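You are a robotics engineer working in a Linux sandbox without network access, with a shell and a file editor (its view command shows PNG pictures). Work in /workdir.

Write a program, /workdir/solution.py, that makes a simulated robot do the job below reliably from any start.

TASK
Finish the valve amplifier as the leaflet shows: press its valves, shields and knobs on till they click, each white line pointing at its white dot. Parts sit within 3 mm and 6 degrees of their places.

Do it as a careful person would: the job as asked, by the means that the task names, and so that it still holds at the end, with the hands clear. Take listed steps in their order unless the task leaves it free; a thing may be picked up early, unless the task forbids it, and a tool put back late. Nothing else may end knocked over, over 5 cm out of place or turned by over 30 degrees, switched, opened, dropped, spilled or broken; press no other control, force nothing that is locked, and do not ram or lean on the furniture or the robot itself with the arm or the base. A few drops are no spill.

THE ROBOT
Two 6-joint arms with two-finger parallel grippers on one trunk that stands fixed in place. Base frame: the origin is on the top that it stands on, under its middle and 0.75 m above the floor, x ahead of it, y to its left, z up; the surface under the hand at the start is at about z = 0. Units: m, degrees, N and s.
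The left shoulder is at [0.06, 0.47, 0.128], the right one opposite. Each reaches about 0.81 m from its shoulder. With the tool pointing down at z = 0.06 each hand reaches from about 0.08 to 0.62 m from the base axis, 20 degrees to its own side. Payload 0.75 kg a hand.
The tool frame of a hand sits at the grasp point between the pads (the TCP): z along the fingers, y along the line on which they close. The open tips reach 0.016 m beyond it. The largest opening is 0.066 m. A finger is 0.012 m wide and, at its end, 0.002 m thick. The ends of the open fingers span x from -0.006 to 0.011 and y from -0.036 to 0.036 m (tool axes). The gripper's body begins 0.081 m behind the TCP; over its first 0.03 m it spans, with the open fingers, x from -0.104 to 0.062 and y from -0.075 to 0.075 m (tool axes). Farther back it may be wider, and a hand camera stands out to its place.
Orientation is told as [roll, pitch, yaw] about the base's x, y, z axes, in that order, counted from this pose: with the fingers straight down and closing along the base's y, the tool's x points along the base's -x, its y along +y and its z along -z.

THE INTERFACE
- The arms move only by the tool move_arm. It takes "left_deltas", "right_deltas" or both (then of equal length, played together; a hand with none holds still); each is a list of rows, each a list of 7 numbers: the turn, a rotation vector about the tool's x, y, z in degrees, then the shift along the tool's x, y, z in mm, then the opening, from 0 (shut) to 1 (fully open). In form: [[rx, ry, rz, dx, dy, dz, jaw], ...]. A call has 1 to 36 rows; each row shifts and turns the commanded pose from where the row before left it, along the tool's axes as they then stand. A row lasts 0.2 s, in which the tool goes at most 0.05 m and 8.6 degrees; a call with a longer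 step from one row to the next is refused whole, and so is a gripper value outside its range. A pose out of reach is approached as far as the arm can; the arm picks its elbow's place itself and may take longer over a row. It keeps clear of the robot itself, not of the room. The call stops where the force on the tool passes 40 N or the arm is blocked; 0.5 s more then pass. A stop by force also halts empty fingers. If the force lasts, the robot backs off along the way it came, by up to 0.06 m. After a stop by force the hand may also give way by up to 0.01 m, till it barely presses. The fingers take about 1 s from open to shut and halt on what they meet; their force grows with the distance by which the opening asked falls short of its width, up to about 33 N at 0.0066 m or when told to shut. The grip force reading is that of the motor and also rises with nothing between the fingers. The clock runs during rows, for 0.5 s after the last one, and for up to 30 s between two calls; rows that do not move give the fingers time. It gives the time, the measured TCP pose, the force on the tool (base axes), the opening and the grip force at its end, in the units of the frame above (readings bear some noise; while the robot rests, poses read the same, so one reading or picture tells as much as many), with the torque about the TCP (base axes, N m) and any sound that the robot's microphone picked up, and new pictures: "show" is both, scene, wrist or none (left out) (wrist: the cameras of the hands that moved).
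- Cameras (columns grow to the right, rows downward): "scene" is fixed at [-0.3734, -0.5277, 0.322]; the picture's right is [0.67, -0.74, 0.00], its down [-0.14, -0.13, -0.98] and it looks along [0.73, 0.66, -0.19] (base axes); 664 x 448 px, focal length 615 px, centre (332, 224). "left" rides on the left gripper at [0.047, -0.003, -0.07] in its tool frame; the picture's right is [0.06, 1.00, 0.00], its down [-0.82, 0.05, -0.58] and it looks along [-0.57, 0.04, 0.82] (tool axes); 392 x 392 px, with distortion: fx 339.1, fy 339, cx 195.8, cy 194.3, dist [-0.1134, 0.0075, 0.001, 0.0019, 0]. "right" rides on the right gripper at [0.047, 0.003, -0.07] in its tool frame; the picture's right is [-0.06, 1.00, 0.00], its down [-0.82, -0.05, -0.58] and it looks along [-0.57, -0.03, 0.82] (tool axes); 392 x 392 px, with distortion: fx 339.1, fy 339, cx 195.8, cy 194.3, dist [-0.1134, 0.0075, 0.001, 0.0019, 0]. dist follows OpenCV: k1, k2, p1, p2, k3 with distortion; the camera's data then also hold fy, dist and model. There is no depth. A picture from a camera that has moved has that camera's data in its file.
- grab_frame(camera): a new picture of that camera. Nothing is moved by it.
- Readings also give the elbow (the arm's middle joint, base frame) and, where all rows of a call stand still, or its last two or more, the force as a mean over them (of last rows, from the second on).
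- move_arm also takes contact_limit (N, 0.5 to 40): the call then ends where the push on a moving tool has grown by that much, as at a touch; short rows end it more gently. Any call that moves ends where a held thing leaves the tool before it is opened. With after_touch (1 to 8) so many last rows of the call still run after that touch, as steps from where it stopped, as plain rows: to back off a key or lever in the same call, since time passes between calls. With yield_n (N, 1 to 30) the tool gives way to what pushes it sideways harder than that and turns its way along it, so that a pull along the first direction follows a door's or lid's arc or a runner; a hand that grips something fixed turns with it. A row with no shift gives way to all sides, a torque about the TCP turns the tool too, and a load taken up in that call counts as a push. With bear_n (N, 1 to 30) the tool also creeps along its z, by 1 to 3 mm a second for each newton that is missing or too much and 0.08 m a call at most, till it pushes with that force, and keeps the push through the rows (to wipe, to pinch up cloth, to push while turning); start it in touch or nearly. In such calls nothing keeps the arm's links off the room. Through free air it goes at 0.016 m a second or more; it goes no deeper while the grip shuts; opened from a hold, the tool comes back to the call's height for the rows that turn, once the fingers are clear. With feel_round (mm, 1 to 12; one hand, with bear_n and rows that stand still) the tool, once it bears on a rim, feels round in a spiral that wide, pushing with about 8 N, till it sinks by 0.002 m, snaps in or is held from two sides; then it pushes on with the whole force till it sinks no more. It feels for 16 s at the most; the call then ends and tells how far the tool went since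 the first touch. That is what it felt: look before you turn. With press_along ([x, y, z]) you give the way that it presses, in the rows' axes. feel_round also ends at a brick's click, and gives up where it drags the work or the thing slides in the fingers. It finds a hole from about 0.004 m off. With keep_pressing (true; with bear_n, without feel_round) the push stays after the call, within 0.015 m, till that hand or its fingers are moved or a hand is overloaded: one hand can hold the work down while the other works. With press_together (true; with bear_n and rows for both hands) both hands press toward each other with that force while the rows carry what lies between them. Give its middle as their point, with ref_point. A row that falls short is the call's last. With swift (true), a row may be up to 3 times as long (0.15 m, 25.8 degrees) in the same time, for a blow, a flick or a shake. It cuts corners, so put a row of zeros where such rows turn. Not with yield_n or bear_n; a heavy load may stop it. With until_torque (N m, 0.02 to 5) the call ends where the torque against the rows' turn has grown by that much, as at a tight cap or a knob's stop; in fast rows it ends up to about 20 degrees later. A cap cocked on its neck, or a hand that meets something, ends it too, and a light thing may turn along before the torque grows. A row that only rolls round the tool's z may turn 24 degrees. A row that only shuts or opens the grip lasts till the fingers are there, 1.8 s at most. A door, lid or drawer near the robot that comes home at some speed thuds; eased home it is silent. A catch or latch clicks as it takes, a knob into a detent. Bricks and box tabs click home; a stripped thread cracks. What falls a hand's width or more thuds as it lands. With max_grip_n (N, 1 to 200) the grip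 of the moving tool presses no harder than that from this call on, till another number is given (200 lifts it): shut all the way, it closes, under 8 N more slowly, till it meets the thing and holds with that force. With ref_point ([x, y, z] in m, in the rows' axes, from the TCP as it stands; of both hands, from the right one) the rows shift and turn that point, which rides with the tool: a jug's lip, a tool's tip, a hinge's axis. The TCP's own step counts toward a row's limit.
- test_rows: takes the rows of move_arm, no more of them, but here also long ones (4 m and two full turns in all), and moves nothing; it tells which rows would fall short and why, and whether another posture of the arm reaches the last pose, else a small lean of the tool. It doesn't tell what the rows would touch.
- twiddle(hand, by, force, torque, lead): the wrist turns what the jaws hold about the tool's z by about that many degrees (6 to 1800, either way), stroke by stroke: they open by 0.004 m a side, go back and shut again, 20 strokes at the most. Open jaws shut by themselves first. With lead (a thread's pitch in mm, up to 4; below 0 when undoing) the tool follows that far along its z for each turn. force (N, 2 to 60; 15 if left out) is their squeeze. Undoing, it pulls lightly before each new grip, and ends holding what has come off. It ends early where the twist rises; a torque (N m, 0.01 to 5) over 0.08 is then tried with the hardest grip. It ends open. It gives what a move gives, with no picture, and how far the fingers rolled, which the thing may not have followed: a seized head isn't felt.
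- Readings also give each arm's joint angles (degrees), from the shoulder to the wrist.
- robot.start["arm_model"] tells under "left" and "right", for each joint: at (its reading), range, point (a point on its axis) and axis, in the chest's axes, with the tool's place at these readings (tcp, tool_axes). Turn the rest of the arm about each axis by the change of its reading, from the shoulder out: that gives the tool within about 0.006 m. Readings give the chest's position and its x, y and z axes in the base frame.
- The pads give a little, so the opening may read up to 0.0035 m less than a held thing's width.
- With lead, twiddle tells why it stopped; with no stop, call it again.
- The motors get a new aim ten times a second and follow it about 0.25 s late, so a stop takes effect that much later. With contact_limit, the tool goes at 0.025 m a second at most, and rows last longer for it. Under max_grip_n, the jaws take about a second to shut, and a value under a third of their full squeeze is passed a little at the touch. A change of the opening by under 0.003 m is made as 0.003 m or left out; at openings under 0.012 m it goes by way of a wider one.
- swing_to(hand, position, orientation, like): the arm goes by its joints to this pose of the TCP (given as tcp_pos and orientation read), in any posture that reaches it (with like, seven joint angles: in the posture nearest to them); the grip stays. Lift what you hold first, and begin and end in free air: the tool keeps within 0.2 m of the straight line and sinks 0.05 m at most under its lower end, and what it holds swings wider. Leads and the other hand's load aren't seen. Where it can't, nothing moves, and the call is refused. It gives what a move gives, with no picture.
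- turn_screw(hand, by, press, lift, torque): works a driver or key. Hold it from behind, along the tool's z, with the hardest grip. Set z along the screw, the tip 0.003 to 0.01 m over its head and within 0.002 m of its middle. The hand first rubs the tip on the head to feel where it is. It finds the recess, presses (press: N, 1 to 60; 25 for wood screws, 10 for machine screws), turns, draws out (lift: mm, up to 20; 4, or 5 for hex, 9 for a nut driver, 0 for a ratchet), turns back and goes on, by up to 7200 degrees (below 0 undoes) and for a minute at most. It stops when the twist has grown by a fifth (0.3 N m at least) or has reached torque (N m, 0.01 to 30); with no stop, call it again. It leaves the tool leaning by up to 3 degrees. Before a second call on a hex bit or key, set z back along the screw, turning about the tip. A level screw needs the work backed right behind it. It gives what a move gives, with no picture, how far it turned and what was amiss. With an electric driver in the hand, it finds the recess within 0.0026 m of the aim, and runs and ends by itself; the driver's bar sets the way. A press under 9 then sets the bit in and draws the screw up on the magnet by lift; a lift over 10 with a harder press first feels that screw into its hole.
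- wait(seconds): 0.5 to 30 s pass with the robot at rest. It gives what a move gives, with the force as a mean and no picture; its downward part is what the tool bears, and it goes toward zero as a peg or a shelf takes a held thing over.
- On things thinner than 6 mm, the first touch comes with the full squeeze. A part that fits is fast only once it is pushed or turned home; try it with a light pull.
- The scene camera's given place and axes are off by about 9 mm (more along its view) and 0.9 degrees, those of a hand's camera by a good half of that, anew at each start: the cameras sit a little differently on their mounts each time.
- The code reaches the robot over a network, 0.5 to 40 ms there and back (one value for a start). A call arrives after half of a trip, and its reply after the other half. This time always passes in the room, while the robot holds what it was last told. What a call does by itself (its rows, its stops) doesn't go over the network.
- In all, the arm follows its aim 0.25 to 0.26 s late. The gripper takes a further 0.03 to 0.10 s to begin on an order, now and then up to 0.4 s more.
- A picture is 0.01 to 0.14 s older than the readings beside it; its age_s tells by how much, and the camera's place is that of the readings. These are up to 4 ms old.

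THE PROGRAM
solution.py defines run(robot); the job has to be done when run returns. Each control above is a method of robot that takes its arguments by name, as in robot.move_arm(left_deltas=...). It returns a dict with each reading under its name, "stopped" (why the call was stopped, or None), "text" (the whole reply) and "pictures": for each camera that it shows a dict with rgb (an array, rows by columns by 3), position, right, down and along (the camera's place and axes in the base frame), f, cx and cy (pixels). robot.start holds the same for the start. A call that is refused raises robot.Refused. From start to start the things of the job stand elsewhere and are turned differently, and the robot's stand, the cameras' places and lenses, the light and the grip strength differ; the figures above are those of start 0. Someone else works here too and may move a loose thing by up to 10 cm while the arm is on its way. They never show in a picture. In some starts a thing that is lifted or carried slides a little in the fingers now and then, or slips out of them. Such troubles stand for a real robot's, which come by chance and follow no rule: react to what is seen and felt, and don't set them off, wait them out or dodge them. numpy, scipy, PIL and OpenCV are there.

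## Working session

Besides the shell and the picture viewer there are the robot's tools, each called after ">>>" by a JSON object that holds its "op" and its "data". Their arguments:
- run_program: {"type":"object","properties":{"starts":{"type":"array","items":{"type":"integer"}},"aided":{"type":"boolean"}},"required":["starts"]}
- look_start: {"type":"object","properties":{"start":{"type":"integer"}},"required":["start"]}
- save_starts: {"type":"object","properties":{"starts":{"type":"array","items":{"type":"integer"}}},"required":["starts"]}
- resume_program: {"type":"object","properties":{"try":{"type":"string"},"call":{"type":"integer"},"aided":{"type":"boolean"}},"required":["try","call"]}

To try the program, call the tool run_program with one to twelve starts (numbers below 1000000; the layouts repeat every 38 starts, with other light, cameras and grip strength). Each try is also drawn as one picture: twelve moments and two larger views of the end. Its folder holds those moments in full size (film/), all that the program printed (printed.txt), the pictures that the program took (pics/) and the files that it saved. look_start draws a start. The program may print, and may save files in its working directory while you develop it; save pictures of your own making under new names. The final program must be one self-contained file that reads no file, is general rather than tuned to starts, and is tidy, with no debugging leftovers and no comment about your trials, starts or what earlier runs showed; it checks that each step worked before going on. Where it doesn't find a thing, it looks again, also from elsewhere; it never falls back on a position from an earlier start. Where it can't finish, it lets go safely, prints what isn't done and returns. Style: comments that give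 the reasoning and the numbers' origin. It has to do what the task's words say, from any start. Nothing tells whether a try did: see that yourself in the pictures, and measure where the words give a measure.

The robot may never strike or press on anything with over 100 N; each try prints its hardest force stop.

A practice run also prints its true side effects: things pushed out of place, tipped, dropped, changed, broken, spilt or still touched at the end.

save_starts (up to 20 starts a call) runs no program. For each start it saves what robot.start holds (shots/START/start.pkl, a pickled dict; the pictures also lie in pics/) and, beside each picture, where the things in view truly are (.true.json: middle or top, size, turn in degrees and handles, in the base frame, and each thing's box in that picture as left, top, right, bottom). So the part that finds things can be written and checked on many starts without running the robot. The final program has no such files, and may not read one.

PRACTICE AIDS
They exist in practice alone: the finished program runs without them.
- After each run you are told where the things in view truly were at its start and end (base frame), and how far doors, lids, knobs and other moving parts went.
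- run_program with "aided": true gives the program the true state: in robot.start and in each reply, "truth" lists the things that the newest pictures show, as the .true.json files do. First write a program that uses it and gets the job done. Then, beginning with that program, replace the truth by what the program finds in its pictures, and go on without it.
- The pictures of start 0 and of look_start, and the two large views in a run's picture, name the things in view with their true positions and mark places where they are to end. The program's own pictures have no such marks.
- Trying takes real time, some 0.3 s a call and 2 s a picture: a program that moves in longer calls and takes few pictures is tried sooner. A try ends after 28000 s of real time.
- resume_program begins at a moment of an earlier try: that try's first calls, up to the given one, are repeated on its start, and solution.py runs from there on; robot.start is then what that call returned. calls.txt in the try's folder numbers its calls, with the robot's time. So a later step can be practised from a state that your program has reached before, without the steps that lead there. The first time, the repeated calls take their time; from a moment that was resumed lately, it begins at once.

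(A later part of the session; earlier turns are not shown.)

```bash
cd /workdir && cat src/f_job.py
```

```text
# --------------------------------------------------------------------------- the job

# The leaflet's steps. Of the two shields the inner one goes first, while it has room on one side.
STEPS = [(SHORT, 0), (SHORT, 1), (TALL, 2), (TALL, 3), (SHIELD, 1), (SHIELD, 0), (KNOB, 0), (KNOB, 1), (KNOB, 2)]
MOVES_FOR_A_STEP = 14
# A spigot or a shaft finds its hole from 1.5 mm off, so tries 2 mm apart leave no gap.
# The hand itself scatters by 1 mm, so the middle is worth a second try.
SEARCH = [0 * EX] * 2 + [heading(k * 60 * DEG) * 2 * MM for k in (0, 2, 4, 1, 3, 5)] + [
    heading(k * 30 * DEG) * 3.8 * MM for k in range(12)]
# How far behind its goal the tool may come to rest without having met anything.
SLACK = 3 * MM
# The joints' friction shows as up to 15 N; more than that is a touch. While the arm keeps moving the same
# way, that reading changes by less than 4 N from step to step.
FIRM_TOUCH, LIGHT_TOUCH = 17, 4
# Push fits go home under 30 N at most; at 40 N the robot stops by itself.
PRESS_FORCES = (14, 18, 22, 26, 30, 33)
# The quality of a fit is about 0.25 where a part is, and under 0.05 where there is none.
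LIKELY, CERTAIN = 0.07, 0.13
# A valve's white line has a contrast of 0.5 to 1.2; a highlight, or a line in glare, has under 0.4.
# A knob's line is short, so its direction is uncertain unless it shows better than that.
LEGIBLE = {SHORT: 0.42, TALL: 0.42, KNOB: 0.7}


class Job:
    def __init__(self, robot):
        self.driver = Driver(robot)
        self.arms = list(self.driver.arms.values())
        self.scene = Scene(self.arms)
        self.rng = np.random.default_rng(0)
        self.overview, self.last_seen = [], {}
        self.worked_at, self.mended, self.excused = np.zeros(3), [], 0
        # The arm at work, the part in its hand, that part's pose in the tool frame and a picture of it there.
        self.arm, self.part, self.held, self.sight = self.arms[0], None, None, None

    # ------------------------------------------------------------------ moving

    def obstacles(self, arm):
        other, = (other for other in self.arms if other is not arm)
        return self.scene.solids(self.part) + arm_solids(other, self.driver.joints(other))

    def balls(self, arm):
        if self.part is None:
            return hand_balls(arm.opening)
        skin = self.held @ self.part.kind.skin[::3]
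        return hand_balls(self.driver.width(arm), np.c_[skin, np.zeros(len(skin))])

    def go(self, arm, q):
        """Moves through free air; False if it didn't get there. From a stop it goes back the way it came."""
        if not arm.in_step:
            self.driver.take_command(arm)
        route = find_route(self.obstacles(arm), arm, self.driver.joints(arm), q, self.balls(arm), self.rng)
        for via in route or []:
            start = self.driver.joints(arm)
            try:
                self.driver.follow(arm, [via])
            except Stopped:
                self.check_hold()
                self.driver.follow(arm, [start])
                return False
        return bool(route)

    def use(self, arm):
        """The arms take turns, so the other one gets out of the way."""
        if arm is not self.arm:
            self.go(self.arm, PARKED)
            self.arm = arm

    def use_nearer(self, point):
        self.use(min(self.arms, key=lambda arm: np.linalg.norm(arm.shoulder - point) - 0.05 * (arm is self.arm)))

    def slide(self, tool):
        """Moves in a straight line."""
        start = self.driver.tool(self.arm)
        count = int(start.gap(tool)[0] / (12 * MM)) + 1
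        self.driver.follow(self.arm, [self.arm.solve(start.toward(tool, (k + 1) / count)) for k in range(count)])

    def sink(self, tool, steering, touch=FIRM_TOUCH):
        """Moves down to a pose, and gives how far the tool stays behind. Where friction holds it back it comes
        on when more is asked; where it doesn't, it has met something. Friction also makes a sinking arm stray
        sideways. The shift `steering` makes up for both, and is improved in place while the way is free."""
        out, lead, behind = way_out(tool), 0, np.inf
        while True:
            self.slide(tool.shifted(steering - out * lead))
            before, behind = behind, (self.driver.tool(self.arm).p - tool.p) @ out
            if behind < SLACK:
                break
            if before - behind < 1.2 * MM or self.driver.force(self.arm) @ out > touch:
                return behind
            lead += 3 * MM
        tip = self.held @ (-UP * self.part.kind.length / 2) if self.part else np.zeros(3)
        steering -= 0.7 * (self.driver.tool(self.arm) @ tip - tool @ tip) + out * lead
        steering.clip(np.array([-4, -4, -6]) * MM, np.array([4, 4, 1]) * MM, out=steering)
        return behind

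    def descend(self, tool, last):
        """Comes down to a height above a tool pose, in steps so short that a touch on the way stays light."""
        arm, out, steering = self.arm, way_out(tool), np.zeros(3)
        height = (self.driver.tool(arm).p - tool.p) @ out
        self.driver.settle(arm, tool.shifted(out * height), 1 * MM, 2)
        while height > last:
            height = max(height - (7 if height > 20 * MM else 4.5) * MM, last)
            if self.sink(tool.shifted(out * height), steering) > SLACK:
                arm.barred.append(arm.solve(tool))
                raise Setback("the hand met something on its way down")

    def clear_of(self, tool, least, balls):
        """The lowest pose on the way out of a tool pose in which the hand is in free air."""
        solids, best = self.obstacles(self.arm), (-np.inf, tool)
        for rise in least + np.arange(0, 90, 10) * MM:
            pose = tool.shifted(way_out(tool) * rise)
            q = self.arm.reach(pose)
            if q is None:
                break
            best = max(best, (min(*arm_rooms(solids, self.arm, q, balls), 14 * MM), pose), key=lambda option: option[0])
        return best[1]

    def approach(self, tool, least):
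        above = self.clear_of(tool, least, self.balls(self.arm))
        if above is tool or not self.go(self.arm, self.arm.solve(above)):
            raise Setback("there is no way there")
        # Over many rows, the robot's command drifts some millimetres from the one that is tracked.
        self.driver.take_command(self.arm)

    def reach_for(self, arm, tool, opening):
        self.use(arm)
        self.driver.set_opening(arm, opening)
        self.approach(tool, 30 * MM)

    def withdraw(self, least=20 * MM):
        """An empty hand rises till its fingers could also shut."""
        balls = np.vstack([self.balls(self.arm)] + [hand_balls(0)] * (self.part is None))
        self.slide(self.clear_of(self.driver.tool(self.arm), least, balls))

    # ------------------------------------------------------------------ looking

    def evidences(self, views):
        return [Evidence(view, self.scene.boxes()) for view in views]

    def others(self, part):
        return [other for other in self.scene.parts if other is not part]

    def view_of(self, target, distances, slants, merit):
        """Takes a picture from the best viewpoint that the arm can get to, if there is any."""
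        arm, start = self.arm, self.driver.joints(self.arm)
        options = viewpoints(self.obstacles(arm), arm, start, target, distances, slants, merit, self.rng)
        for _, q in zip(range(6), options):
            if self.go(arm, q):
                if arm.opening < FULL_OPENING:
                    self.driver.set_opening(arm, FULL_OPENING)
                return self.driver.look(arm)
        return None

    def views_of(self, target, count, distances=(0.28, 0.34)):
        """Pictures from above and from sides as different as may be."""
        views = []

        def novelty(directions, _):
            changes = [np.linalg.norm(directions - unit(view.camera.p - target), axis=1) for view in views]
            return np.min(changes, 0) if views else 4 * directions[:, 2]

        for _ in range(count):
            views += filter(None, [self.view_of(target, distances, (0, 35), novelty)])
        return views

    def find_amp(self):
        """Looks down on one place within reach after another, from the middle outward, and twice if need be."""
        for x, y in [(0.3, 0.05), (0.3, 0.2), (0.3, -0.1), (0.38, 0.1), (0.22, 0), (0.3, -0.25), (0.3, 0.35)] * 2:
            self.use_nearer([x, y, 0])
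            for view in self.views_of(np.array([x, y, DECK]), 1):
                amp = search_amp(view)
                if amp:
                    return flat_pose(*amp.p[:2], yaw_of(amp))
        raise Missing("the amplifier is not to be seen")

    def calibrate_arms(self):
        """Each arm looks at the amplifier from postures as different as may be."""
        amp, sightings = self.find_amp(), []
        for arm in sorted(self.arms, key=lambda arm: arm is not self.arm):
            self.use(arm)
            tried = []

            def novelty(directions, postures):
                changes = [np.linalg.norm((postures - q) * [2, 2, 1.5, 1, 1.3, 0.6], axis=1) for q in tried]
                return np.min(changes, 0) if tried else directions[:, 2]

            for _ in range(16):
                view = self.view_of(amp @ AMID_MARKS, (0.17, 0.3), (0, 38), novelty)
                if not view:
                    continue
                tried.append(view.q)
                seen, marks, _ = track_amp(view, amp, 20 * MM)
                if len(marks) < 12:
                    seen, marks, _ = track_amp(view, search_amp(view) or amp, 3 * MM)
                if len(marks) >= 12:
                    sightings.append((view, view.camera.inv() @ seen))
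                    amp, misses = calibrate(self.arms, amp, sightings)
                    if sum(view.arm is arm and miss < 1.5 * MM for (view, _), miss in zip(sightings, misses)) >= 9:
                        break
        self.scene.amp = amp

    def sight_amp(self, near, count):
        """The amplifier's pose as the mean of some views; None if they don't show it near the given pose."""
        tracked = [track_amp(view, near, 3 * MM) for view in self.views_of(near @ AMID_MARKS, count, (0.22, 0.3))]
        steps = [np.r_[UP * wrapped(yaw_of(amp) - yaw_of(near)), (amp @ (UP * DECK) - near.p)[:2], 0]
                 for amp, marks, _ in tracked if len(marks) >= 10]
        return near.nudged(np.mean(steps, 0)) if steps else None

    def follow_amp(self):
        """The amplifier is light and may have been shifted, along with what is fitted on it."""
        old = self.scene.amp
        amp = self.sight_amp(old, 1)
        self.note("amp", amp and amp.gap(old))
        if amp and np.dot(amp.gap(old), (1, 0.08)) < 2 * MM:
            return
        if not amp:
            evidences = [Evidence(view, []) for view in self.views_of(old @ AMID_MARKS, 4)]
            amp = find_flat(AMPLIFIER, evidences, old.p[:2] - 0.11, old.p[:2] + 0.11,
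                            yaw_of(old) + np.array([-0.7, 0.7]), self.rng)
        amp = amp and self.sight_amp(amp, 4)
        if not amp:
            raise Setback("the amplifier is not to be seen")
        self.scene.amp = amp
        for part in self.scene.fitted():
            part.pose = goal_place(amp, *part.fitted).pose

    def follow_board(self):
        """Each valve that goes into the foam or out of it drags the board by a few millimetres."""
        old = self.scene.valve_board
        self.use_nearer(old.p)
        views = self.views_of(old @ (UP * FOAM_TOP), 4, (0.22, 0.27))
        self.scene.valve_board = None
        board = find_flat(VALVE_BOARD, self.evidences(views), old.p[:2] - 30 * MM, old.p[:2] + 30 * MM,
                          yaw_of(old) + np.array([-0.3, 0.3]), self.rng)
        self.scene.valve_board = board or old
        if not board:
            raise Missing("the valves' board is not where it was")

    def survey(self):
        """Finds the boards, the leaflet and the parts that are still loose. The valves belong on the left,
        the other parts on the right."""
        scene, rng, y, views = self.scene, self.rng, self.scene.amp.p[1], {}
        for arm in sorted(self.arms, key=lambda arm: arm is not self.arm):
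            self.use(arm)
            views[arm.side] = [view for x, out in ((0.2, 0.17), (0.4, 0.17), (0.42, 0.35), (0.2, 0.35))
                               for view in self.views_of(np.array([x, y + np.sign(arm.shoulder[1]) * out, 20 * MM]), 4)]
        left, right = views["left"], views["right"]
        self.overview = left + right
        scene.leaflet = scene.leaflet or find_flat(LEAFLET, self.evidences(left[4:8] + right[4:8]),
                                                   (0.48, y - 0.22), (0.68, y + 0.22), (-2, -1.15), rng)
        scene.valve_board = scene.knob_board = None
        scene.valve_board = self.find_board(VALVE_BOARD, left[:8], y + 0.25)
        scene.knob_board = self.find_board(KNOB_BOARD, right[:8], y - 0.25)
        scene.parts = scene.fitted()
        scene.fence()
        self.gather(VALVES, left, (0.08, y + 0.05, 0), (0.54, y + 0.45, 8 * MM))
        self.gather((SHIELD, KNOB), right, (0.08, y - 0.42, 0), (0.54, y - 0.05, 8 * MM))
        for kind in scene.missing():
            self.search(kind, self.last_seen.get(kind, [0.3, y + (0.18 if kind in VALVES else -0.18), 0]))
        scene.heaps, scene.surveyed = find_heaps(self.evidences(self.overview), scene), True

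    def find_board(self, shape, views, y):
        """Where the given views don't show a board, more are taken of the place beside the amplifier."""
        middle, spread = np.array([0.3, y, 0]), (0.18, 0.15)
        for _ in range(3):
            board = find_flat(shape, self.evidences(views), middle[:2] - spread, middle[:2] + spread,
                              (0, np.pi), self.rng)
            if board:
                break
            self.use_nearer(middle)
            views = self.views_of(middle, 6)
        return board

    def gather(self, kinds, views, low, high, sure=CERTAIN, lenience=0.0):
        """Adds what the views show of missing parts; those that are not sure have to pass a closer look.
        Gives the ones that have failed it."""
        known = len(self.scene.parts)
        if set(kinds) & set(self.scene.missing()):
            find_parts(kinds, self.evidences(views), self.scene, low, high, self.rng, lenience)
        self.scene.fence()
        return [part for part in self.scene.parts[known:] if part.quality < sure and not self.examine(part, LIKELY)]

    def search(self, kind, near):
        """Looks closely at one patch of the table after another for a part that the survey didn't show.
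        It may also have fallen on the foam or the amplifier."""
        scene, faint = self.scene, []
        patches = [np.array([x, scene.amp.p[1] + k * 0.15, 0]) for x in (0.17, 0.31, 0.45) for k in range(-3, 4)]
        for patch in sorted(patches, key=lambda patch: np.linalg.norm(patch - near)):
            if kind in scene.missing():
< truncated lines 291-405 >
...o its place")
        return place.rolled()[roll]

    def straighten(self, goal, spans, least):
        """Turns a part that has entered its place till its white line points at the dot."""
        for _ in range(4):
            self.watch(True)
            at = self.driver.tool(self.arm) @ self.held
            miss = wrapped(yaw_of(goal.pose) - yaw_of(at))
            # The key leaves a valve 12 degrees of play and a knob under 25, so more is a misreading.
            # Only a knob can be set right later.
            if self.part.kind is KNOB and abs(miss) > 28 * DEG:
                return
            if self.part.kind is not KNOB and abs(miss) > 15 * DEG:
                raise Setback("a valve's line can't be read")
            self.aim(goal, spans, least)
            if abs(miss) < 1.2 * DEG:
                return
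            self.slide(at.nudged(np.r_[UP * miss, 0, 0, 0]) @ self.held.inv())

    def check_tipping(self, pose):
        """A part that is pressed on a rim may tip between the pads, and then pushes the hand aside."""
        before, foot = self.held, -UP * self.part.kind.length / 2
        if self.part.kind is not SHIELD:
            self.watch(False)
        stray = np.linalg.norm((self.driver.tool(self.arm) @ self.held @ foot - pose @ foot)[:2])
        if stray > 7 * MM or self.held.gap(before)[1] > 5 * DEG:
            raise Setback(f"a {self.part.kind.name} has tipped in the fingers")

    def lower(self, pose, entry):
        """Lowers the part into or onto something, to just short of its seat. Where it stays behind it has met
        a rim, and is tried anew a little to one side."""
        def tool(height, offset):
            return pose.shifted(UP * height + offset) @ self.held.inv()

        # A shield that is over its valve has little play, and would lever the valve out.
        driver, sleeve = self.driver, entry > 20 * MM
        height, snaps, steering = entry + 2 * MM, driver.snaps, np.zeros(3)
        for offset in np.array(SEARCH[1:8] * 2) * 0.6 if sleeve else SEARCH:
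            # A run-up in free air teaches the steering.
            self.slide(tool(height + 12 * MM, offset))
            for ahead in (8, 4, 0):
                self.sink(tool(height + ahead * MM, offset), steering)
            touch, free = FIRM_TOUCH if sleeve else driver.force(self.arm)[2] + LIGHT_TOUCH, True
            while free:
                aim = max(height - 7 * MM, 2 * MM)
                height = aim + self.sink(tool(aim, offset), steering.copy(), touch)
                self.note("low", aim, height, offset)
                self.check_hold()
                if height < 5.5 * MM or driver.snaps > snaps:
                    return
                free = aim > 4.5 * MM and height - aim < (SLACK if driver.force(self.arm)[2] < touch else SLACK / 2)
                touch = FIRM_TOUCH
            self.check_tipping(pose)
            # A rim stops a part 9 mm or more above its seat; below that it is in, and only sticks.
            if height < 7.5 * MM:
                return
            height = height + 2 * MM if sleeve else max(height, entry) + 2 * MM
        raise Setback(f"a {self.part.kind.name} doesn't go in")

    def lean(self, tool, force):
        """Commands the tool as far beyond a pose as it takes to push straight down there."""
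        arm, q = self.arm, self.arm.solve(tool)
        self.driver.play(arm, [q + arm.sag(q) + arm.trim + arm.wind_up(q, np.r_[-UP * force, 0, 0, 0])] * 4)

    def relax(self):
        self.lean(self.driver.tool(self.arm), 0)

    def press(self, tool):
        """Pushes down ever harder till there is a click, or till the fingers slide. The soft arm would wander
        off under the load, so it is steered back over the given pose."""
        snaps, aim, heights = self.driver.snaps, tool.p, []
        for force in PRESS_FORCES:
            here = self.driver.tool(self.arm).p
            heights.append(here[2])
            if self.driver.snaps > snaps or heights[:2][-1] - here[2] > 4 * MM:
                break
            aim = np.r_[(aim + 0.6 * (tool.p - here))[:2], here[2]]
            self.lean(Pose(tool.R, aim), force)
            self.note("press", force)
        # Let go under load, the arm would jump.
        self.relax()

    def push_home(self, part):
        """Presses a part in its place with the fingertips; on a shield they stand on either side of its hole.
        Gives how much higher than expected its top has turned out to be."""
        opening = (23 if part.kind is SHIELD else 4) * MM
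        grips = np.array([(part.kind.length / 2, FINGER[-1, 0], pitch * DEG, roll, 0)
                          for pitch in (0, -12, 12, -24, 24) for roll in ROLLS])
        arm, grip = best_grip(self.arms, self.scene.solids(part), part, grips, opening)
        tool = part.pose @ grip_poses(grip)
        self.reach_for(arm, tool, opening)
        self.driver.settle(arm, tool.shifted(UP * 9 * MM))
        self.slide(tool.shifted(UP * 2 * MM))
        self.press(tool)
        height = self.driver.tool(arm).p[2] - tool.p[2]
        self.withdraw()
        return height

    def put(self, place, spans, least):
        """Puts the held part down, or fits it. `least` is the room that the hand has to have there."""
        driver, arm = self.driver, self.arm
        snaps = driver.snaps
        # A shield is too smooth to be pressed while it is held; it gets a push from above later.
        pressed = place.final and self.part.kind is not SHIELD
        for _ in range(3):
            self.check_hold()
            pose = self.aim(place, spans, least)
            self.approach(pose @ self.held.inv(), place.entry + 14 * MM)
            if not self.watch(pressed):
                break
        pops = driver.pops
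        if place.entry:
            self.lower(pose, place.entry)
        else:
            self.descend(pose @ self.held.inv(), 9 * MM)
            driver.settle(arm, pose.shifted(UP * 5 * MM) @ self.held.inv())
            self.slide(pose.shifted(UP * -1.5 * MM) @ self.held.inv())
        self.relax()
        if driver.pops > pops:
            raise Setback("a fitted part has popped out")
        # A valve can't be turned once it has clicked, so its line is set first.
        if pressed and driver.snaps == snaps:
            self.straighten(place, spans, least)
        if pressed and driver.snaps == snaps:
            self.press(driver.tool(arm))
        self.release(pose, spans[1])

    def release(self, pose, opening):
        self.part.pose, self.part.lined, self.part = pose, False, None
        self.driver.set_opening(self.arm, opening)
        self.withdraw()

    def put_back(self):
        """After a setback, the part in the hand goes back to where it was taken from. Failing that, it is let
        down where it is. One that has clicked stays, since pulling on it would lift the amplifier."""
        part, spans = self.part, self.driver.width(self.arm) + np.array([1, 9]) * MM
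        if part.fitted:
            self.relax()
            self.release(part.pose, spans[1])
            return
        plugged = part.upright() and (part.kind in VALVES or part.pose.p[2] > DECK)
        try:
            self.withdraw(25 * MM)
            self.put(Place(part.pose, plugged * goal_place(self.scene.amp, part.kind, 0).entry), spans, -6 * MM)
        except Setback:
            self.check_hold()
        while self.part:
            tool = self.driver.tool(self.arm)
            lowest = (tool @ self.held @ part.kind.skin)[:, 2].min()
            if lowest < 0 or self.sink(tool.shifted(UP * -8 * MM), np.zeros(3)) > SLACK:
                self.relax()
                self.release(self.driver.tool(self.arm) @ self.held, spans[1])

    def set_knob(self, knob):
        """A knob keeps its play on the shaft after the click, so its line is checked from above and set right."""
        goal = goal_place(self.scene.amp, *knob.fitted)
        for _ in range(5):
            knob.pose = goal.pose
            miss = self.line_miss(knob)
            knob.lined = abs(miss) < 3.5 * DEG
            if knob.lined:
                return
            grips, holding = grip_grid(KNOB)
            holding = holding + unseen_cost(KNOB, grips, self.arm.mount())
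            arm, grip = best_grip(self.arms, self.scene.solids(knob), knob, grips, grip_spans(KNOB, grips), holding)
            knob.pose, spans = goal.pose @ Pose(turn(UP * miss)), grip_spans(KNOB, grip)
            self.reach_for(arm, knob.pose @ grip_poses(grip), spans[1])
            self.grasp(knob, grip)
            self.straighten(goal, spans, -2 * MM)
            self.relax()
            self.release(goal.pose, spans[1])
        print("Not certain: a knob's line may be off its dot.")
        knob.lined = True

    # ------------------------------------------------------------------ deciding

    def plan(self, part, goal):
        """While the best way is poor, ever more stops are weighed, by turns with the part standing and lying.
        Only their board lets valves stand."""
        scene, stops, plans = self.scene, [], []
        for level in range(5):
            if level == 1 and part.kind in VALVES and scene.valve_board:
                self.follow_board()
                stops = free_holes(scene, part)
            elif level > 0:
                stops += level_places(scene, part, level % 2 == 1 and part.kind not in VALVES, self.bare, self.rng)
            plans.append(plan_move(self.arms, scene.solids(part), part, goal, stops, self.rng))
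            if plans[-1].cost < 5.5 + level * 4:
                break
        return min(plans, key=lambda plan: plan.cost)

    def choose(self, kind, goal):
        """The first move toward a goal, for the first part that proves easy to get at. One that lies on the
        amplifier has to be cleared from there in any case."""
        loose, plans = sorted(self.scene.loose(kind), key=lambda part: -part.pose.R[2, 2]), []
        if not loose:
            raise Missing(f"no {kind.name} is to be seen")
        for part in [part for part in loose if self.scene.on_amp(part)] or loose:
            self.last_seen[kind] = part.pose.p
            if not self.examine(part):
                raise Missing(f"a {kind.name} is not where it was")
            plans.append(self.plan(part, goal))
            self.note("plan", plans[-1])
            if plans[-1].room > 2 * MM:
                break
        return min(plans, key=lambda plan: plan.cost)

    def advance(self, step):
        """Makes one move toward a step: the one that fits its part, or one that puts it down handier."""
        driver, kind, goal = self.driver, step[0], goal_place(self.scene.amp, *step)
        plan = self.choose(kind, goal)
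        if plan.room < -4 * MM:
            raise Setback(f"the hand can't get at a {kind.name}")
        part, final = plan.part, plan.place.final
        self.take(plan.arm, part, plan.grip)
        snaps, self.worked_at = driver.snaps, plan.place.pose.p
        try:
            self.put(plan.place, grip_spans(kind, plan.grip, RELEASE_GAP), min(plan.room - 2 * MM, 1 * MM))
            if final and driver.snaps == snaps:
                height = self.push_home(part)
                if abs(height) > 3 * MM and driver.snaps == snaps:
                    part.pose = part.pose.shifted(UP * height)
                    raise Setback(f"a {kind.name} doesn't go home")
                part.fitted = step
        finally:
            if final and driver.snaps > snaps:
                part.fitted, part.pose = step, goal.pose

    def unheard(self):
        """How many of the parts that count as fitted have not been heard to click home and stay."""
        return len(self.scene.fitted()) - (self.driver.snaps - self.driver.pops) - self.excused

    def mend(self):
        """Presses the parts near the last place of work till all clicks are accounted for."""
        fitted = sorted(self.scene.fitted(), key=lambda part: np.linalg.norm(part.pose.p - self.worked_at))
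        covered = [(SHORT, part.fitted[1]) for part in fitted if part.kind is SHIELD]
        for part in [part for part in fitted if part.fitted not in covered][:5]:
            if self.unheard() > 0 and part not in self.mended:
                self.mended.append(part)
                self.push_home(part)
        if self.unheard() > 0:
            print("Not certain: a part is in its place, but was not heard to click.")
        self.excused, self.mended = self.excused + self.unheard(), []

    def take_stock(self):
        """Brings the scene up to date and makes sure of what has been fitted."""
        if self.scene.amp:
            self.follow_amp()
        else:
            self.calibrate_arms()
        if not self.scene.surveyed:
            self.survey()
        self.mend()
        for part in self.scene.fitted():
            if part.kind is KNOB and not part.lined:
                self.set_knob(part)

    def recover(self):
        """Empties the hand and brings it into free air."""
        self.check_hold()
        if self.part:
            self.put_back()
        else:
            self.withdraw()
        for part in self.scene.parts:
            part.lined = False

    def to_do(self):
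        return [step for step in STEPS if step not in [part.fitted for part in self.scene.parts]]

    def note(self, *things):  # DEV
        pass  # DEV

    def work(self):
        """Makes moves till all is fitted. After a setback it recovers, and looks anew for missing or faint parts."""
        moves, shaken = Counter(), False
        for arm in self.arms:
            self.go(arm, PARKED)
        while moves[len(self.to_do())] < MOVES_FOR_A_STEP:
            moves[len(self.to_do())] += 1
            try:
                if shaken:
                    self.recover()
                    shaken = False
                self.take_stock()
                if not self.to_do():
                    break
                self.advance(self.to_do()[0])
            except Exception as trouble:
                # Whatever has gone wrong, foreseen or not, the hand has to be made safe first.
                print(f"Setback: {trouble}.")
                self.note("SETBACK", trouble)
                shaken = True
                if isinstance(trouble, Missing) or any(part.quality < LIKELY and not part.fitted
                                                       for part in self.scene.parts):
                    self.scene.surveyed = False

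    def finish(self):
        """Leaves the hands empty and clear, and tells what isn't done."""
        for _ in range(3):
            try:
                self.recover()
                if self.go(self.arm, PARKED):
                    break
            except Exception as trouble:
                print(f"Setback: {trouble}.")
        for kind, index in self.to_do():
            print(f"Not done: the {kind.name} in place {index + 1}, counted from the GAIN side.")


def run(robot):
    job = Job(robot)
    job.work()
    job.finish()
```

```bash
cd /workdir && sed -n 288,410p src/f_job.py
```

```text
        patches = [np.array([x, scene.amp.p[1] + k * 0.15, 0]) for x in (0.17, 0.31, 0.45) for k in range(-3, 4)]
        for patch in sorted(patches, key=lambda patch: np.linalg.norm(patch - near)):
            if kind in scene.missing():
                self.use_nearer(patch)
                views = self.views_of(patch + UP * 30 * MM, 6, (0.22, 0.28))
                faint += self.gather([kind], views, patch - [0.11, 0.11, 0], patch + [0.11, 0.11, DECK], np.inf, 0.06)
        # In deep shade glass hardly shows, so where nothing is likely the best of the faint fits is believed.
        for part in sorted(faint, key=lambda part: -part.quality):
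            if kind in scene.missing() and part.quality > 0 and part.rests(scene):
                scene.parts.append(part)
                scene.fence()

    def bare(self, points):
        """Whether the table at these points has its usual colour in most views, so that nothing lies there."""
        shown = np.array([view.inside(view.project(points)) for view in self.overview])
        return np.all(2 * (shown & coloured(self.overview, points)).sum(0) < shown.sum(0))

    def examine(self, part, least=None):
        """Close views tell just how a part lies, which end is its top and where its white line is. If they don't
        show it with the least quality, or else about as well as before, it is struck from the scene."""
        others, least = self.others(part), least or min(LIKELY, part.quality - 0.06)
        screens = self.scene.boxes() + self.scene.heaps + [other.solid() for other in others]
        axis, start = part.pose.R[:, 2], self.rng.uniform(0, 7)
        if part.upright():
            wishes = [heading(start + k * 90 * DEG) + UP for k in (0, 1, 2, 3, 0.5, 1.5, 2.5, 3.5)]
        else:
            ends, across = unit(axis - axis * UP), unit(np.cross(axis, UP))
            wishes = [ends + UP * 0.6, across + UP * 2, -ends + UP * 0.6, -across + UP * 2] * 2
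        self.use_nearer(part.pose.p)
        evidences, part.quality = [], 0
        distances = (0.15, 0.22) if self.scene.surveyed else (0.2, 0.28)
        for count, wish in enumerate(wishes, 1):
            def merit(directions, _):
                sight = room(screens, part.pose.p + np.arange(20, 140, 10)[:, None, None] * MM * directions, 8 * MM)
                return 3 * directions @ unit(wish) + 100 * np.minimum(sight.min(0) - 8 * MM, 0)

            evidences += self.evidences(filter(None, [self.view_of(part.pose.p, distances, (10, 62), merit)]))
            if count >= 4 and len(evidences) >= 2:
                if refit(part, evidences, others, self.rng) and part.quality > CERTAIN or part.quality < least - 0.07:
                    break
        # Views from above leave the height in some doubt, which doesn't count against a clear fit.
        if part.quality < least or not part.rests(self.scene, (9 if part.quality > 1.25 * CERTAIN else 4.5) * MM):
            self.scene.parts.remove(part)
        return part in self.scene.parts

    def line_miss(self, knob):
        """By how much a knob's line is turned from where it should be. Views in which glare hides it hardly count."""
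        others, found = self.others(knob), [(0, 0.3)]
        for evidence in self.evidences(self.views_of(knob.pose.p, 3, (0.15, 0.19))):
            found.append(line_turn(KNOB, aligned(KNOB, knob.pose, evidence, 1.5 * MM, others)[0], evidence, others))
        self.note("knob", found)
        angles, contrasts = np.transpose(found)
        return np.average(angles, weights=contrasts ** 6)

    # ------------------------------------------------------------------ handling

    def grasp(self, part, grip):
        """Lowers the open fingers round a part and shuts them."""
        driver, arm, tool = self.driver, self.arm, part.pose @ grip_poses(grip)
        self.descend(tool, 2 * MM)
        driver.settle(arm, tool, 0.8 * MM, 3)
        driver.set_opening(arm, 0)
        width, opening = grip_spans(part.kind, grip)
        # The pads give, so the opening reads up to 3.5 mm less than the part's width.
        if abs(driver.width(arm) + 1.5 * MM - width) > 4 * MM:
            driver.set_opening(arm, opening)
            raise Setback(f"the fingers missed a {part.kind.name}")
        # They also draw the part into their middle.
        held = driver.tool(arm).inv() @ part.pose
        self.part, self.held = part, Pose(axes_from(held.R[:, 2] * [1, 0, 1], held.R[:, 0]), held.p * [1, 0, 1])
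        self.sight = Evidence(driver.look(arm), [])

    def take(self, arm, part, grip):
        """Picks a part up, after a last look to see that it is still there."""
        kind, pose = part.kind, part.pose
        self.reach_for(arm, pose @ grip_poses(grip), grip_spans(kind, grip)[1])
        quality = aligned(kind, pose, *self.evidences([self.driver.look(arm)]), 1.5 * MM, self.others(part))[1]
        self.note("pre", quality)
        if quality < LIKELY:
            if not self.examine(part):
                raise Missing(f"a {kind.name} is not where it was")
            if part.pose.gap(pose)[0] > 2 * MM:
                raise Setback(f"a {kind.name} has been moved")
            part.pose = pose
            self.reach_for(arm, pose @ grip_poses(grip), grip_spans(kind, grip)[1])
        self.grasp(part, grip)
        self.withdraw(25 * MM)

    def check_hold(self):
        if self.part and self.driver.width(self.arm) < 2 * MM:
            kind, self.part = self.part.kind, None
            self.last_seen[kind] = self.driver.tool(self.arm).p
            raise Missing(f"a {kind.name} has slipped out")

    def watch(self, with_line):
        """Looks at the part in the hand and follows it if it has slid or, as its white line tells, rolled.
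        True if that comes to more than 1.5 mm or 3 degrees."""
        kind, before = self.part.kind, self.held
        evidence = Evidence(self.driver.look(self.arm), [])
        self.check_hold()
        slide = slide_between(kind, self.held, self.sight, evidence, self.rng)
        if slide:
            self.held, self.sight = slide @ self.held, evidence
            self.note("slid", before)
        if with_line:
            angle, contrast = line_turn(kind, evidence.view.tool @ self.held, evidence)
            self.note("line", evidence.view, angle, contrast)
            if contrast > LEGIBLE[kind]:
                self.held = self.held @ Pose(turn(UP * angle))
        return np.dot(self.held.gap(before), (1, 0.03)) > 1.5 * MM

    def aim(self, place, spans, least):
        """The held part's pose at a place, with the roll that suits the hand best."""
        tools = place.rolled() @ self.held.inv()
        costs, clearance = place.costs([self.arm], self.scene.solids(self.part), tools, spans)
        roll = np.argmin(costs[0] + place.onward)
        if clearance[roll] < least:
            raise Setback(f"a {self.part.kind.name} has slid so that it can't be brought to its place")
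        return place.rolled()[roll]

    def straighten(self, goal, spans, least):
        """Turns a part that has entered its place till its white line points at the dot."""
        for _ in range(4):
```

```bash
cd /workdir && cat src/e_plan.py && grep -n "barred" -r src && grep -n "def line_turn" -A48 src/d_find.py
```

```text
# --------------------------------------------------------------------------- how to hold a part and where to put it

ROLLS = np.arange(0, 360, 15) * DEG
PAD_MIDDLE = 2 * MM
MOVE_COST = 3.0
# The pads spring back by up to 1.8 mm each, so it takes more of a gap than that to let go.
RELEASE_GAP = 2.5 * MM


def grip_poses(grips):
    """The tool's pose in the part's frame for grips (height on the axis that is pinched, how far beyond the
    TCP that is, the tool's angle from the axis, its roll about the axis, the fingers' gap before they shut)."""
    height, beyond, pitch, roll, _ = np.moveaxis(grips, -1, 0)
    R = turns(UP, roll) @ turns(EY, pitch + np.pi)
    return Pose(R, height[..., None] * UP - PAD_MIDDLE * R[..., 0] - beyond[..., None] * R[..., 2])


def grip_width(kind, grips):
    return 2 * MM * kind.body[np.minimum(np.searchsorted(kind.body[:, 1], grips[..., 0] / MM), len(kind.body) - 1), 2]


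def grip_spans(kind, grips, least=0.0):
    """The fingers' openings when shut and when open, with at least a given gap."""
    return grip_width(kind, grips)[..., None] + np.maximum(grips[..., 4:], least) * [0, 2]


def finger_points(tools, openings):
    return placed(tools, fingers(0) + openings[..., None, None] * (fingers(1) - fingers(0)))


def holding_cost(kind, grips):
    """How poor grips are in themselves: infinite where the hand would be in the part's way."""
    height, beyond, pitch, _, gap = np.moveaxis(grips, -1, 0)
    tools, body = grip_poses(grips), Stack(Pose(), kind.body)
    free = body.distance(finger_points(tools, grip_width(kind, grips))).min(-1) > -1.8 * MM
    free &= (body.distance(placed(tools, HAND_BALLS[:, :3])) - HAND_BALLS[:, 3]).min(-1) > 1 * MM
    low, high, price = np.transpose(kind.holds) * [[MM], [MM], [1]]
    held = height[..., None] + kind.length / 2
    cost = np.where((held >= low - 1e-6) & (held <= high + 1e-6), price, np.inf).min(-1)
    # Near the tips the pads are narrow, so a part is held by little there, above all if it lies across them.
    cost = cost + (0.15 + np.sin(pitch) ** 2) * (np.maximum(beyond - 4 * MM, 0) / (5 * MM)) ** 2 + cramped(gap)
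    return np.where(free & (beyond > -6 * MM) & (beyond < 13 * MM) & (gap < 10 * MM), cost, np.inf)


def unseen_cost(kind, grips, mount):
    """For fitting, the hand's camera has to show the white line: within its field, not at too flat an angle
    and, on a valve, from in front, where an error of the valve's place doesn't look like a turn."""
    if kind is SHIELD:
        return 0
    cameras = grip_poses(grips) @ mount
    sight = unit(cameras.p - kind.line.mean(0))
    outside = np.maximum(np.arccos(-np.sum(sight * cameras.R[..., 2], -1)) - 24 * DEG, 0) / (2.5 * DEG)
    facing = sight @ kind.line_faces
    flat = np.maximum(0.7 - facing, 0) / 0.2 if kind is KNOB else np.maximum(0.25 - facing, 0) / 0.07
    aside = wrapped(grips[..., 3] - np.pi) / (40 * DEG) * (kind in VALVES)
    return np.minimum(outside ** 2 + flat ** 2 + aside ** 2, 8)


def cramped(clearance):
    """Places are known to about 1 mm, and the hand keeps to its way about as well."""
    return (np.maximum(5 * MM - clearance, 0) / (2.5 * MM)) ** 2 + (np.maximum(2.5 * MM - clearance, 0) / MM) ** 2


def way_out(tools):
    """The way up that doesn't take the fingers toward what lies between them."""
    closing = tools.R[..., 1]
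    return unit(UP - closing[..., 2:] * closing)


def reach_cost(arm, solids, tools, rise):
    """How awkward an array of tool poses are for an arm to get into and to rise out of."""
    q, high = arm.solve(tools), arm.solve(tools.shifted(way_out(tools) * rise))
    spare = np.minimum(range_left(q), range_left(high))
    tilt = np.arccos(-tools.R[..., 2, 2].clip(-1, 1))
    # With the elbow bent by under 50 degrees, the hand's height scatters by 3 mm in place of 1.
    # An arm that works at the end of a joint's range is imprecise too.
    cost = (tilt / (38 * DEG)) ** 2 + (np.maximum(55 * DEG - q[..., 2], 0) / (9 * DEG)) ** 2
    cost += (np.maximum(9 * DEG - spare, 0) / (6 * DEG)) ** 2
    # Plans stay short of the hard limits, since a part never sits in the hand quite as planned.
    cost += (np.maximum(4 * DEG - spare, 0) / (0.7 * DEG)) ** 2 + (np.maximum(tilt - 67 * DEG, 0) / (2 * DEG)) ** 2
    cost += (np.maximum(np.abs(q[..., 3]) - 90 * DEG, 0) / (30 * DEG)) ** 2
    for barred in arm.barred:
        cost += 20 * (np.abs(q - barred).max(-1) < 12 * DEG)
    cost[(spare < 0.5 * DEG) | (tilt > 76 * DEG) | (np.abs(q - high).max(-1) > 40 * DEG)] = np.inf
    usable = cost < np.inf
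    if usable.any():
        q, tools = q[usable], tools[usable]
        forearm = along(tools.p - HAND * tools.R[:, :, 2], arm.elbow(q), 8)
        clearance = np.minimum(room(solids, forearm, radii=LINK_RADIUS).min(0), own_room(arm, q, tools))
        cost[usable] += np.where(clearance > -5 * MM, cramped(clearance), np.inf)
    return cost


def hand_room(solids, tools, spans):
    """The room that the hand has in a list of poses, with its fingers at either end of their span, and on
    its way out of them, till it is above the amplifier's deck."""
    least = room(solids, finger_points(tools, spans[:, 0]), 5 * MM).min(-1)
    for rise in np.array([0, 20, 40, 60]) * MM:
        poses = tools.shifted(way_out(tools) * rise)
        least = np.minimum(least, room(solids, finger_points(poses, spans[:, 1]), 5 * MM).min(-1))
        if rise < 30 * MM:
            least = np.minimum(least, room(solids, placed(poses, HAND_BALLS[:, :3]), 40 * MM, HAND_BALLS[:, 3]).min(-1))
    return least


class Place:
    """Somewhere to take a part from or to put it. `entry` is how far it has to be lowered after it first
    meets something; `onward` is, for each roll about its axis, the cost of what would be left to do."""

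    def __init__(self, pose, entry=0.0, final=False):
        self.pose, self.entry, self.final = pose, entry, final
        self.onward = np.zeros(len(ROLLS))

    def rolled(self):
        return self.pose @ Pose(turns(UP, ROLLS), np.zeros((len(ROLLS), 3)))

    def costs(self, arms, solids, tools, spans):
        """The cost of an array of tool poses for each arm, and the room that they have."""
        cost = np.array([reach_cost(arm, solids, tools, self.entry + 25 * MM) for arm in arms])
        usable = cost.min(0) < np.inf
        clearance = np.full(usable.shape, -np.inf)
        if usable.any():
            clearance[usable] = hand_room(solids, tools[usable], np.broadcast_to(spans, (*usable.shape, 2))[usable])
        return cost * (2 if self.final else 1) + cramped(clearance), clearance


Plan = namedtuple("Plan", "cost room part arm grip place")


def grip_grid(kind):
    """A kind's usable grips, by rolls and all else, and what each costs in itself."""
    heights = [h for low, high, _ in kind.holds for h in np.linspace(low, high, 2 + int((high - low) / 14))]
    # A knob is so low that only the very tips can take it.
    grips = np.array([(h * MM - kind.length / 2, beyond * MM, pitch * DEG, 0, 4 * MM) for h in heights
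                      for beyond in ((9, 12) if kind is KNOB else (2, 9)) for pitch in range(-130, 131, 10)])
    cost = holding_cost(kind, grips)
    return grips[cost < np.inf] + ROLLS[:, None, None] * np.eye(5)[3], cost[cost < np.inf]


def plan_move(arms, solids, part, goal, stops, rng):
    """The first move of the cheapest way to bring a part to its goal, if need be with stops where it is put
    down and taken anew, or by the other hand."""
    kind, here = part.kind, Place(part.pose, 25 * MM)
    grips, holding = grip_grid(kind)
    tools, spans = grip_poses(grips), grip_spans(kind, grips)

    def table(place):
        """Costs by the part's roll at the place, by arm, and by grip."""
        cost = place.costs(arms, solids, place.pose @ tools, spans)[0]
        return np.array([np.roll(cost, -k, axis=1) for k in range(len(ROLLS))])

    def unseen(grips, place):
        return unseen_cost(kind, grips, arms[0].mount()) if place.final else 0

    places = [goal] + stops
    tables = [table(place) + unseen(grips, place) for place in places]
    for stop in stops:
        stop.onward = np.full(len(ROLLS), np.inf)
    for _ in range(3):
        ahead = np.min([(costs + place.onward[:, None, None, None]).min(0) for place, costs in zip(places, tables)], 0)
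        for stop, costs in zip(stops, tables[1:]):
            stop.onward = (costs + ahead + holding).min(axis=(1, 2, 3)) + MOVE_COST

    # Only a part that stands upright keeps its roll when the fingers shut.
    direct = kind is SHIELD or (part.lined and part.upright())
    first, options = table(here)[0] + holding, []
    for place, costs in list(zip(places, tables))[0 if direct else 1:]:
        total = first + costs + place.onward[:, None, None, None]
        for side, arm in enumerate(arms):
            roll, *index = np.unravel_index(total[:, side].argmin(), total[:, side].shape)
            options.append((total[:, side].min(), len(options), arm, grips[tuple(index)], place, roll))

    def polished(cost, _, arm, grip, place, roll):
        """Tight spots lie between the grid's steps."""
        for size in (1, 1, 0.7, 0.5, 0.3):
            tried = grip + rng.normal(0, size, (120, 5)) * [3 * MM, 3 * MM, 6 * DEG, 7 * DEG, 1.5 * MM]
            tried[0] = grip
            held = grip_poses(tried)
            taking, room_here = here.costs([arm], solids, part.pose @ held, grip_spans(kind, tried))
            putting, room_there = place.costs([arm], solids, place.rolled()[roll] @ held,
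                                              grip_spans(kind, tried, RELEASE_GAP))
            total = taking[0] + putting[0] + holding_cost(kind, tried) + unseen(tried, place) + place.onward[roll]
            best = total.argmin()
            grip = tried[best]
        return Plan(total[best], min(room_here[best], room_there[best], grip[4]), part, arm, grip, place)

    plans = [polished(*option) for option in sorted(options)[:4] if option[0] < np.inf]
    return min(plans, key=lambda plan: plan.cost, default=Plan(np.inf, -np.inf, part, None, None, None))


def best_grip(arms, solids, part, grips, spans, own_costs=0):
    """The arm and the one of some grips that best suit a part which is to stay where it is."""
    costs = Place(part.pose, final=True).costs(arms, solids, part.pose @ grip_poses(grips), spans)[0] + own_costs
    if costs.min() > 40:
        raise Setback(f"the hand can't get at a {part.kind.name}")
    side, *index = np.unravel_index(costs.argmin(), costs.shape)
    return arms[side], grips[tuple(index)]


def goal_place(amp, kind, index):
    """A valve's base sits on its socket, a shield on the deck, a knob 1.3 mm above it."""
    if kind is KNOB:
        xy, foot, line, entry = SHAFTS[index], DECK + 1.3 * MM, SHAFT_DOT, 12.5 * MM
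    elif kind is SHIELD:
        xy, foot, line, entry = SOCKETS[index], DECK - 0.7 * MM, EX, 70 * MM
    else:
        xy, foot, line, entry = SOCKETS[index], SOCKET_TOP - 13 * MM, SOCKET_DOT, 13 * MM
    goal = Place(amp @ Pose(axes_from(UP, line), np.r_[xy, foot + kind.length / 2]), entry, final=True)
    if kind is not SHIELD:
        goal.onward[1:] = np.inf
    return goal


def free_holes(scene, part):
    """A valve can stand only in a hole of its board."""
    others = [other.solid() for other in scene.parts if other is not part]
    poses = [scene.valve_board @ Pose(p=np.r_[hole, FOAM_TOP - 13 * MM + part.kind.length / 2]) for hole in HOLES]
    return [Place(pose, 13 * MM) for pose in poses if room(others, pose @ part.kind.skin).min() > 4 * MM]


def level_places(scene, part, standing, bare, rng, count=7):
    """Free places where a part can stand, on the table or the knobs' board, or lie on the table."""
    kind, solids, places = part.kind, scene.solids(part), []
    for _ in range(400):
        axis = UP if standing else heading(rng.uniform(0, 7))
        floor = rng.choice([0, 8 * MM]) if standing else 0
        middle = np.r_[rng.uniform([0.14, -0.33], [0.46, 0.33]) + scene.amp.p[:2] * [0, 1], floor]
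        # All round it the ground is level and nothing stands near.
        around = middle + heading(ROLLS) * (kind.radius + 8 * MM)
        around = np.vstack([around + (axis - axis * UP) * kind.length * end for end in (-0.5, 0, 0.5)])
        level = np.abs(room(solids, around + UP * 12 * MM) - 12 * MM).max() < 0.5 * MM
        if level and (floor or bare(around)):
            height = kind.length / 2 if standing else kind.radius
            places.append(Place(Pose(axes_from(axis, EX), middle + UP * height)))
        if len(places) == count:
            break
    return places
src/e_plan.py:84:    for barred in arm.barred:
src/e_plan.py:85:        cost += 20 * (np.abs(q - barred).max(-1) < 12 * DEG)
src/a_base.py:164:        self.barred = []
src/a_base.py:298:                arm.barred.append(self.joints(arm))
src/f_job.py:105:                arm.barred.append(arm.solve(tool))
465:def line_turn(kind, pose, evidence, others=()):
466-    """By how much a part's line is turned from the pose's x in one close view, and how well it shows.
467-    A knob's line tells that by its own direction, wherever its middle may be."""
468-    angles = np.arange(-32, 32.1, 0.5) * DEG
469-    offsets = np.arange(-2, 2.1, 0.1) * MM if kind is KNOB else [0]
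470-    contrast = np.max([line_contrast(kind, pose, evidence, angles, offset, others)[0] for offset in offsets], 0)
471-    return summit(angles, contrast ** 4), contrast.max()
472-
473-
474-def slide_between(kind, held, before, after, rng):
475-    """How a part has slid between the pads from one picture to another, in the tool frame; None if it hasn't.
476-    The camera rides with the part, so the part's edges stay on the same pixels unless it slides."""
477-    strong = (before.depth[::2, ::2, 0] > 0) & (np.linalg.norm(unpacked(before.edges[::2, ::2]), axis=-1) > 0.35)
478-    rays = (square(FLAT_SIZE, 1 / FLAT_FOCAL) + UP)[::2, ::2][strong]
479-    # Each edge is taken to lie where its ray comes closest to the part or meets it, in glass 4 mm farther in.
480-    points = before.view.arm.mount() @ (rays[:, None] * np.arange(40, 190, 1.5)[:, None] * MM)
481-    gaps = np.maximum(Stack(held, kind.body).distance(points), -(4 if kind in VALVES else 0.5) * MM)
482-    own = np.flatnonzero(gaps.min(1) < 0.7 * MM)
483-    if len(own) < 50:
484-        return None
485-    own = own[::len(own) // 900 + 1]
486-    points, edges = points[own, gaps[own].argmin(1)], unpacked(before.edges[::2, ::2][strong][own])
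487-
488-    def same_edges(slides, pixels):
489-        found = after.at(after.widened(pixels, (), False)[0], placed(after.view.tool @ slides, points))
490-        return np.mean(np.sum(found[..., :2] * edges, -1) * (found[..., 2] > 0), 1)
491-
492-    def outline(slides, pixels):
493-        poses = after.view.tool @ slides @ held
494-        gain, seen = total_score(kind, [after], [after.widened(pixels, ())], poses.p, poses.R[:, :, 2])
495-        return gain / (seen + 100)
496-
497-    # One picture hardly tells depth, so slides downward, as that was then or is now, count as the likeliest.
498-    ways = np.array([5 * before.view.tool.R[2], 5 * after.view.tool.R[2], 1.2 * EX, 1.2 * UP]) * [MM, 0, MM]
499-    axis = held.R[:, 2]
500-    pinch = held.p + axis * np.clip((UP * 9 * MM - held.p) @ axis, -kind.length / 2, kind.length / 2)
501-
502-    def best_slide(score):
503-        """The slide with the best score, that score, and the score of no slide. Plain shifts and plain turns
504-        are tried much farther out than mixed ones."""
505-        shifts, tilts = square(31, 1.2).reshape(-1, 3), np.arange(-6, 6, 0.2)
506-        best, seeds = np.vstack([np.pad(shifts, ((0, 0), (2, 0))), np.outer(tilts, np.eye(5)[4])]), np.zeros((1, 5))
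507-        for pixels, size in ((4, 1.2), (2.5, 0.5), (1.5, 0.2), (0.8, 0.08)):
508-            tried = np.vstack([np.zeros(5), best, rng.choice(seeds, 1500) + rng.normal(0, size, (1500, 5))])
509-            R = turns(EY, tried[:, 4] * 8 * DEG)
510-            slides = Pose(R, pinch - R @ pinch + tried[:, :4] @ ways)
511-            match = score(slides, pixels)
512-            order = np.argsort(0.07 * np.tanh(np.linalg.norm(tried, axis=1) / 3.5) - match)
513-            best = seeds = tried[order[:30]]
```

```bash
cd /workdir && cat ed.py; cat last.py; cat chk3.py; cat x_lite.py; ls runs | tail -8
```

```text
def sub(f,a,b,n=1):
    f='/workdir/src/'+[x for x in __import__('os').listdir('/workdir/src') if x.startswith(f)][0] if len(f)==1 else f
    s=open(f).read();assert s.count(a)>=1,(f,a);assert n==0 or s.count(a)==1,('many',f,a);open(f,'w').write(s.replace(a,b))
def cut(f,a,b,new):
    f='/workdir/src/'+[x for x in __import__('os').listdir('/workdir/src') if x.startswith(f)][0] if len(f)==1 else f
    s=open(f).read();i=s.index(a);j=s.index(b,i+1) if b else len(s);open(f,'w').write(s[:i]+new+s[j:])
# the last pictures of each start of a run: last.py run n cols scale starts...
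import sys,glob,os,cv2,numpy as np
run,n,cols,sc=sys.argv[1],int(sys.argv[2]),int(sys.argv[3]),float(sys.argv[4]);T=[]
for st in sys.argv[5:]:
    F=sorted([f for f in glob.glob(f'runs/{run}_start{st}/pics/*.png') if 'scene' not in f],key=lambda f:int(os.path.basename(f).split('_')[0]))[-n:]
    for f in F:
        im=cv2.resize(cv2.imread(f),None,fx=sc,fy=sc,interpolation=cv2.INTER_AREA);cv2.putText(im,st+':'+os.path.basename(f)[:-4],(2,12),0,.45,(0,255,255),1);T.append(im)
while len(T)%cols:T.append(T[0]*0)
cv2.imwrite('v/a.png',np.vstack([np.hstack(T[i:i+cols]) for i in range(0,len(T),cols)]))
# the last in-hand picture of each short valve in its socket: chk3.py run start:x:y:yaw ...
import sys,glob,os,json
from final_044 import *
T=[]
for a in sys.argv[2:]:
    st,x,y,yaw=a.split(':');amp0=flat_pose(float(x),float(y),float(yaw)*DEG);got={};stage=0
    for f in sorted(glob.glob(f'runs/{sys.argv[1]}_start{st}/pics/*_[lr]*.json'),key=lambda f:int(os.path.basename(f).split('_')[0]))[60:]:
        d=json.load(open(f));cam=read_camera(d);m=Pose(axes_from(np.array([-.57,0,.82]),EY),(.047,0,-.07));t=amp0.local((cam@m.inv()).p)
        i=np.argmin(np.linalg.norm(SOCKETS-t[:2],axis=1))
        if np.linalg.norm(SOCKETS[i]-t[:2])<.03 and t[2]<.17:
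            if i>1: break
            got[i]=f
    for i in sorted(got):
        im=cv2.imread(got[i][:-4]+'png')[10:270,66:326].copy();im=np.uint8(255*(im/255)**.7);cv2.putText(im,'%s #%d %s'%(st,i,os.path.basename(got[i])[:-5]),(2,12),0,.45,(0,255,255),1);T.append(im)
while len(T)%5:T.append(T[0]*0)
cv2.imwrite('v/a.png',np.vstack([np.hstack(T[i:i+5]) for i in range(0,len(T),5)]))


import pickle
class Lite(Job):
    def __init__(s,robot):
        super().__init__(robot);s.R=[];s.n=0;look=s.driver.look
        def mylook(arm):
            v=look(arm);s.n+=1;v.truth=[t for t in s.driver.reply.get('truth',[]) if 'valve' in t['name']];v.pic={k:x for k,x in s.driver.reply['pictures'][arm.side].items()};return v
        s.driver.look=mylook
    def P(s,*a): print('%4.0f %3d'%(s.driver.reply['clock'],s.n),*a)
    def note(s,w,*a):
        if w=='plan' and a[0].grip is not None and a[0].part.kind in VALVES:
            p=a[0];g=p.grip;s.P('plan',p.part.kind.name,'%s c%.1f h%.0f b%.0f p%.0f roll%.0f'%(p.arm.side,p.cost,(g[0]+p.part.kind.length/2)/MM,g[1]/MM,g[2]/DEG,g[3]/DEG),p.place.final)
        elif w=='line' and s.part.kind in VALVES:
            v=a[0];at=v.tool@s.held;t=min([t for t in v.truth if t['name']==s.part.kind.name] or [None],key=lambda t:t and np.linalg.norm(at.p-t['centre']))
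            s.P('  L%.1f c%.2f held yaw %.1f'%(a[1]/DEG,a[2],yaw_of(at)/DEG+90),'true',t and (t['yaw'],t['tilt']),'amp %.1f'%(yaw_of(s.scene.amp)/DEG),'snaps',s.driver.snaps)
            s.R.append(dict(side=v.arm.side,q=v.q,pic=v.pic,width=v.width,held=(s.held.R,s.held.p),kind=s.part.kind.name,t=t,amp=(s.scene.amp.R,s.scene.amp.p)))
        elif w in('low','press','slid') and s.part and s.part.kind in VALVES: s.P('  ',w,*[np.round(x,4) for x in a[:2] if w!='slid'],s.driver.snaps)
    def to_do(s): return [x for x in super().to_do() if x[0] in VALVES]
def run(robot):
    j=Lite(robot);j.work();j.finish();f=lambda p:p and (p.R,p.p)
    pickle.dump(dict(R=j.R,arms={a.side:dict(a.__dict__,command=None,nominal_mount=f(a.nominal_mount)) for a in j.arms}),open('lite.pkl','wb'))
046_start220
046_start221
046_start223
046_start224
046_start225
046_start226
046_start227
047_start216
```

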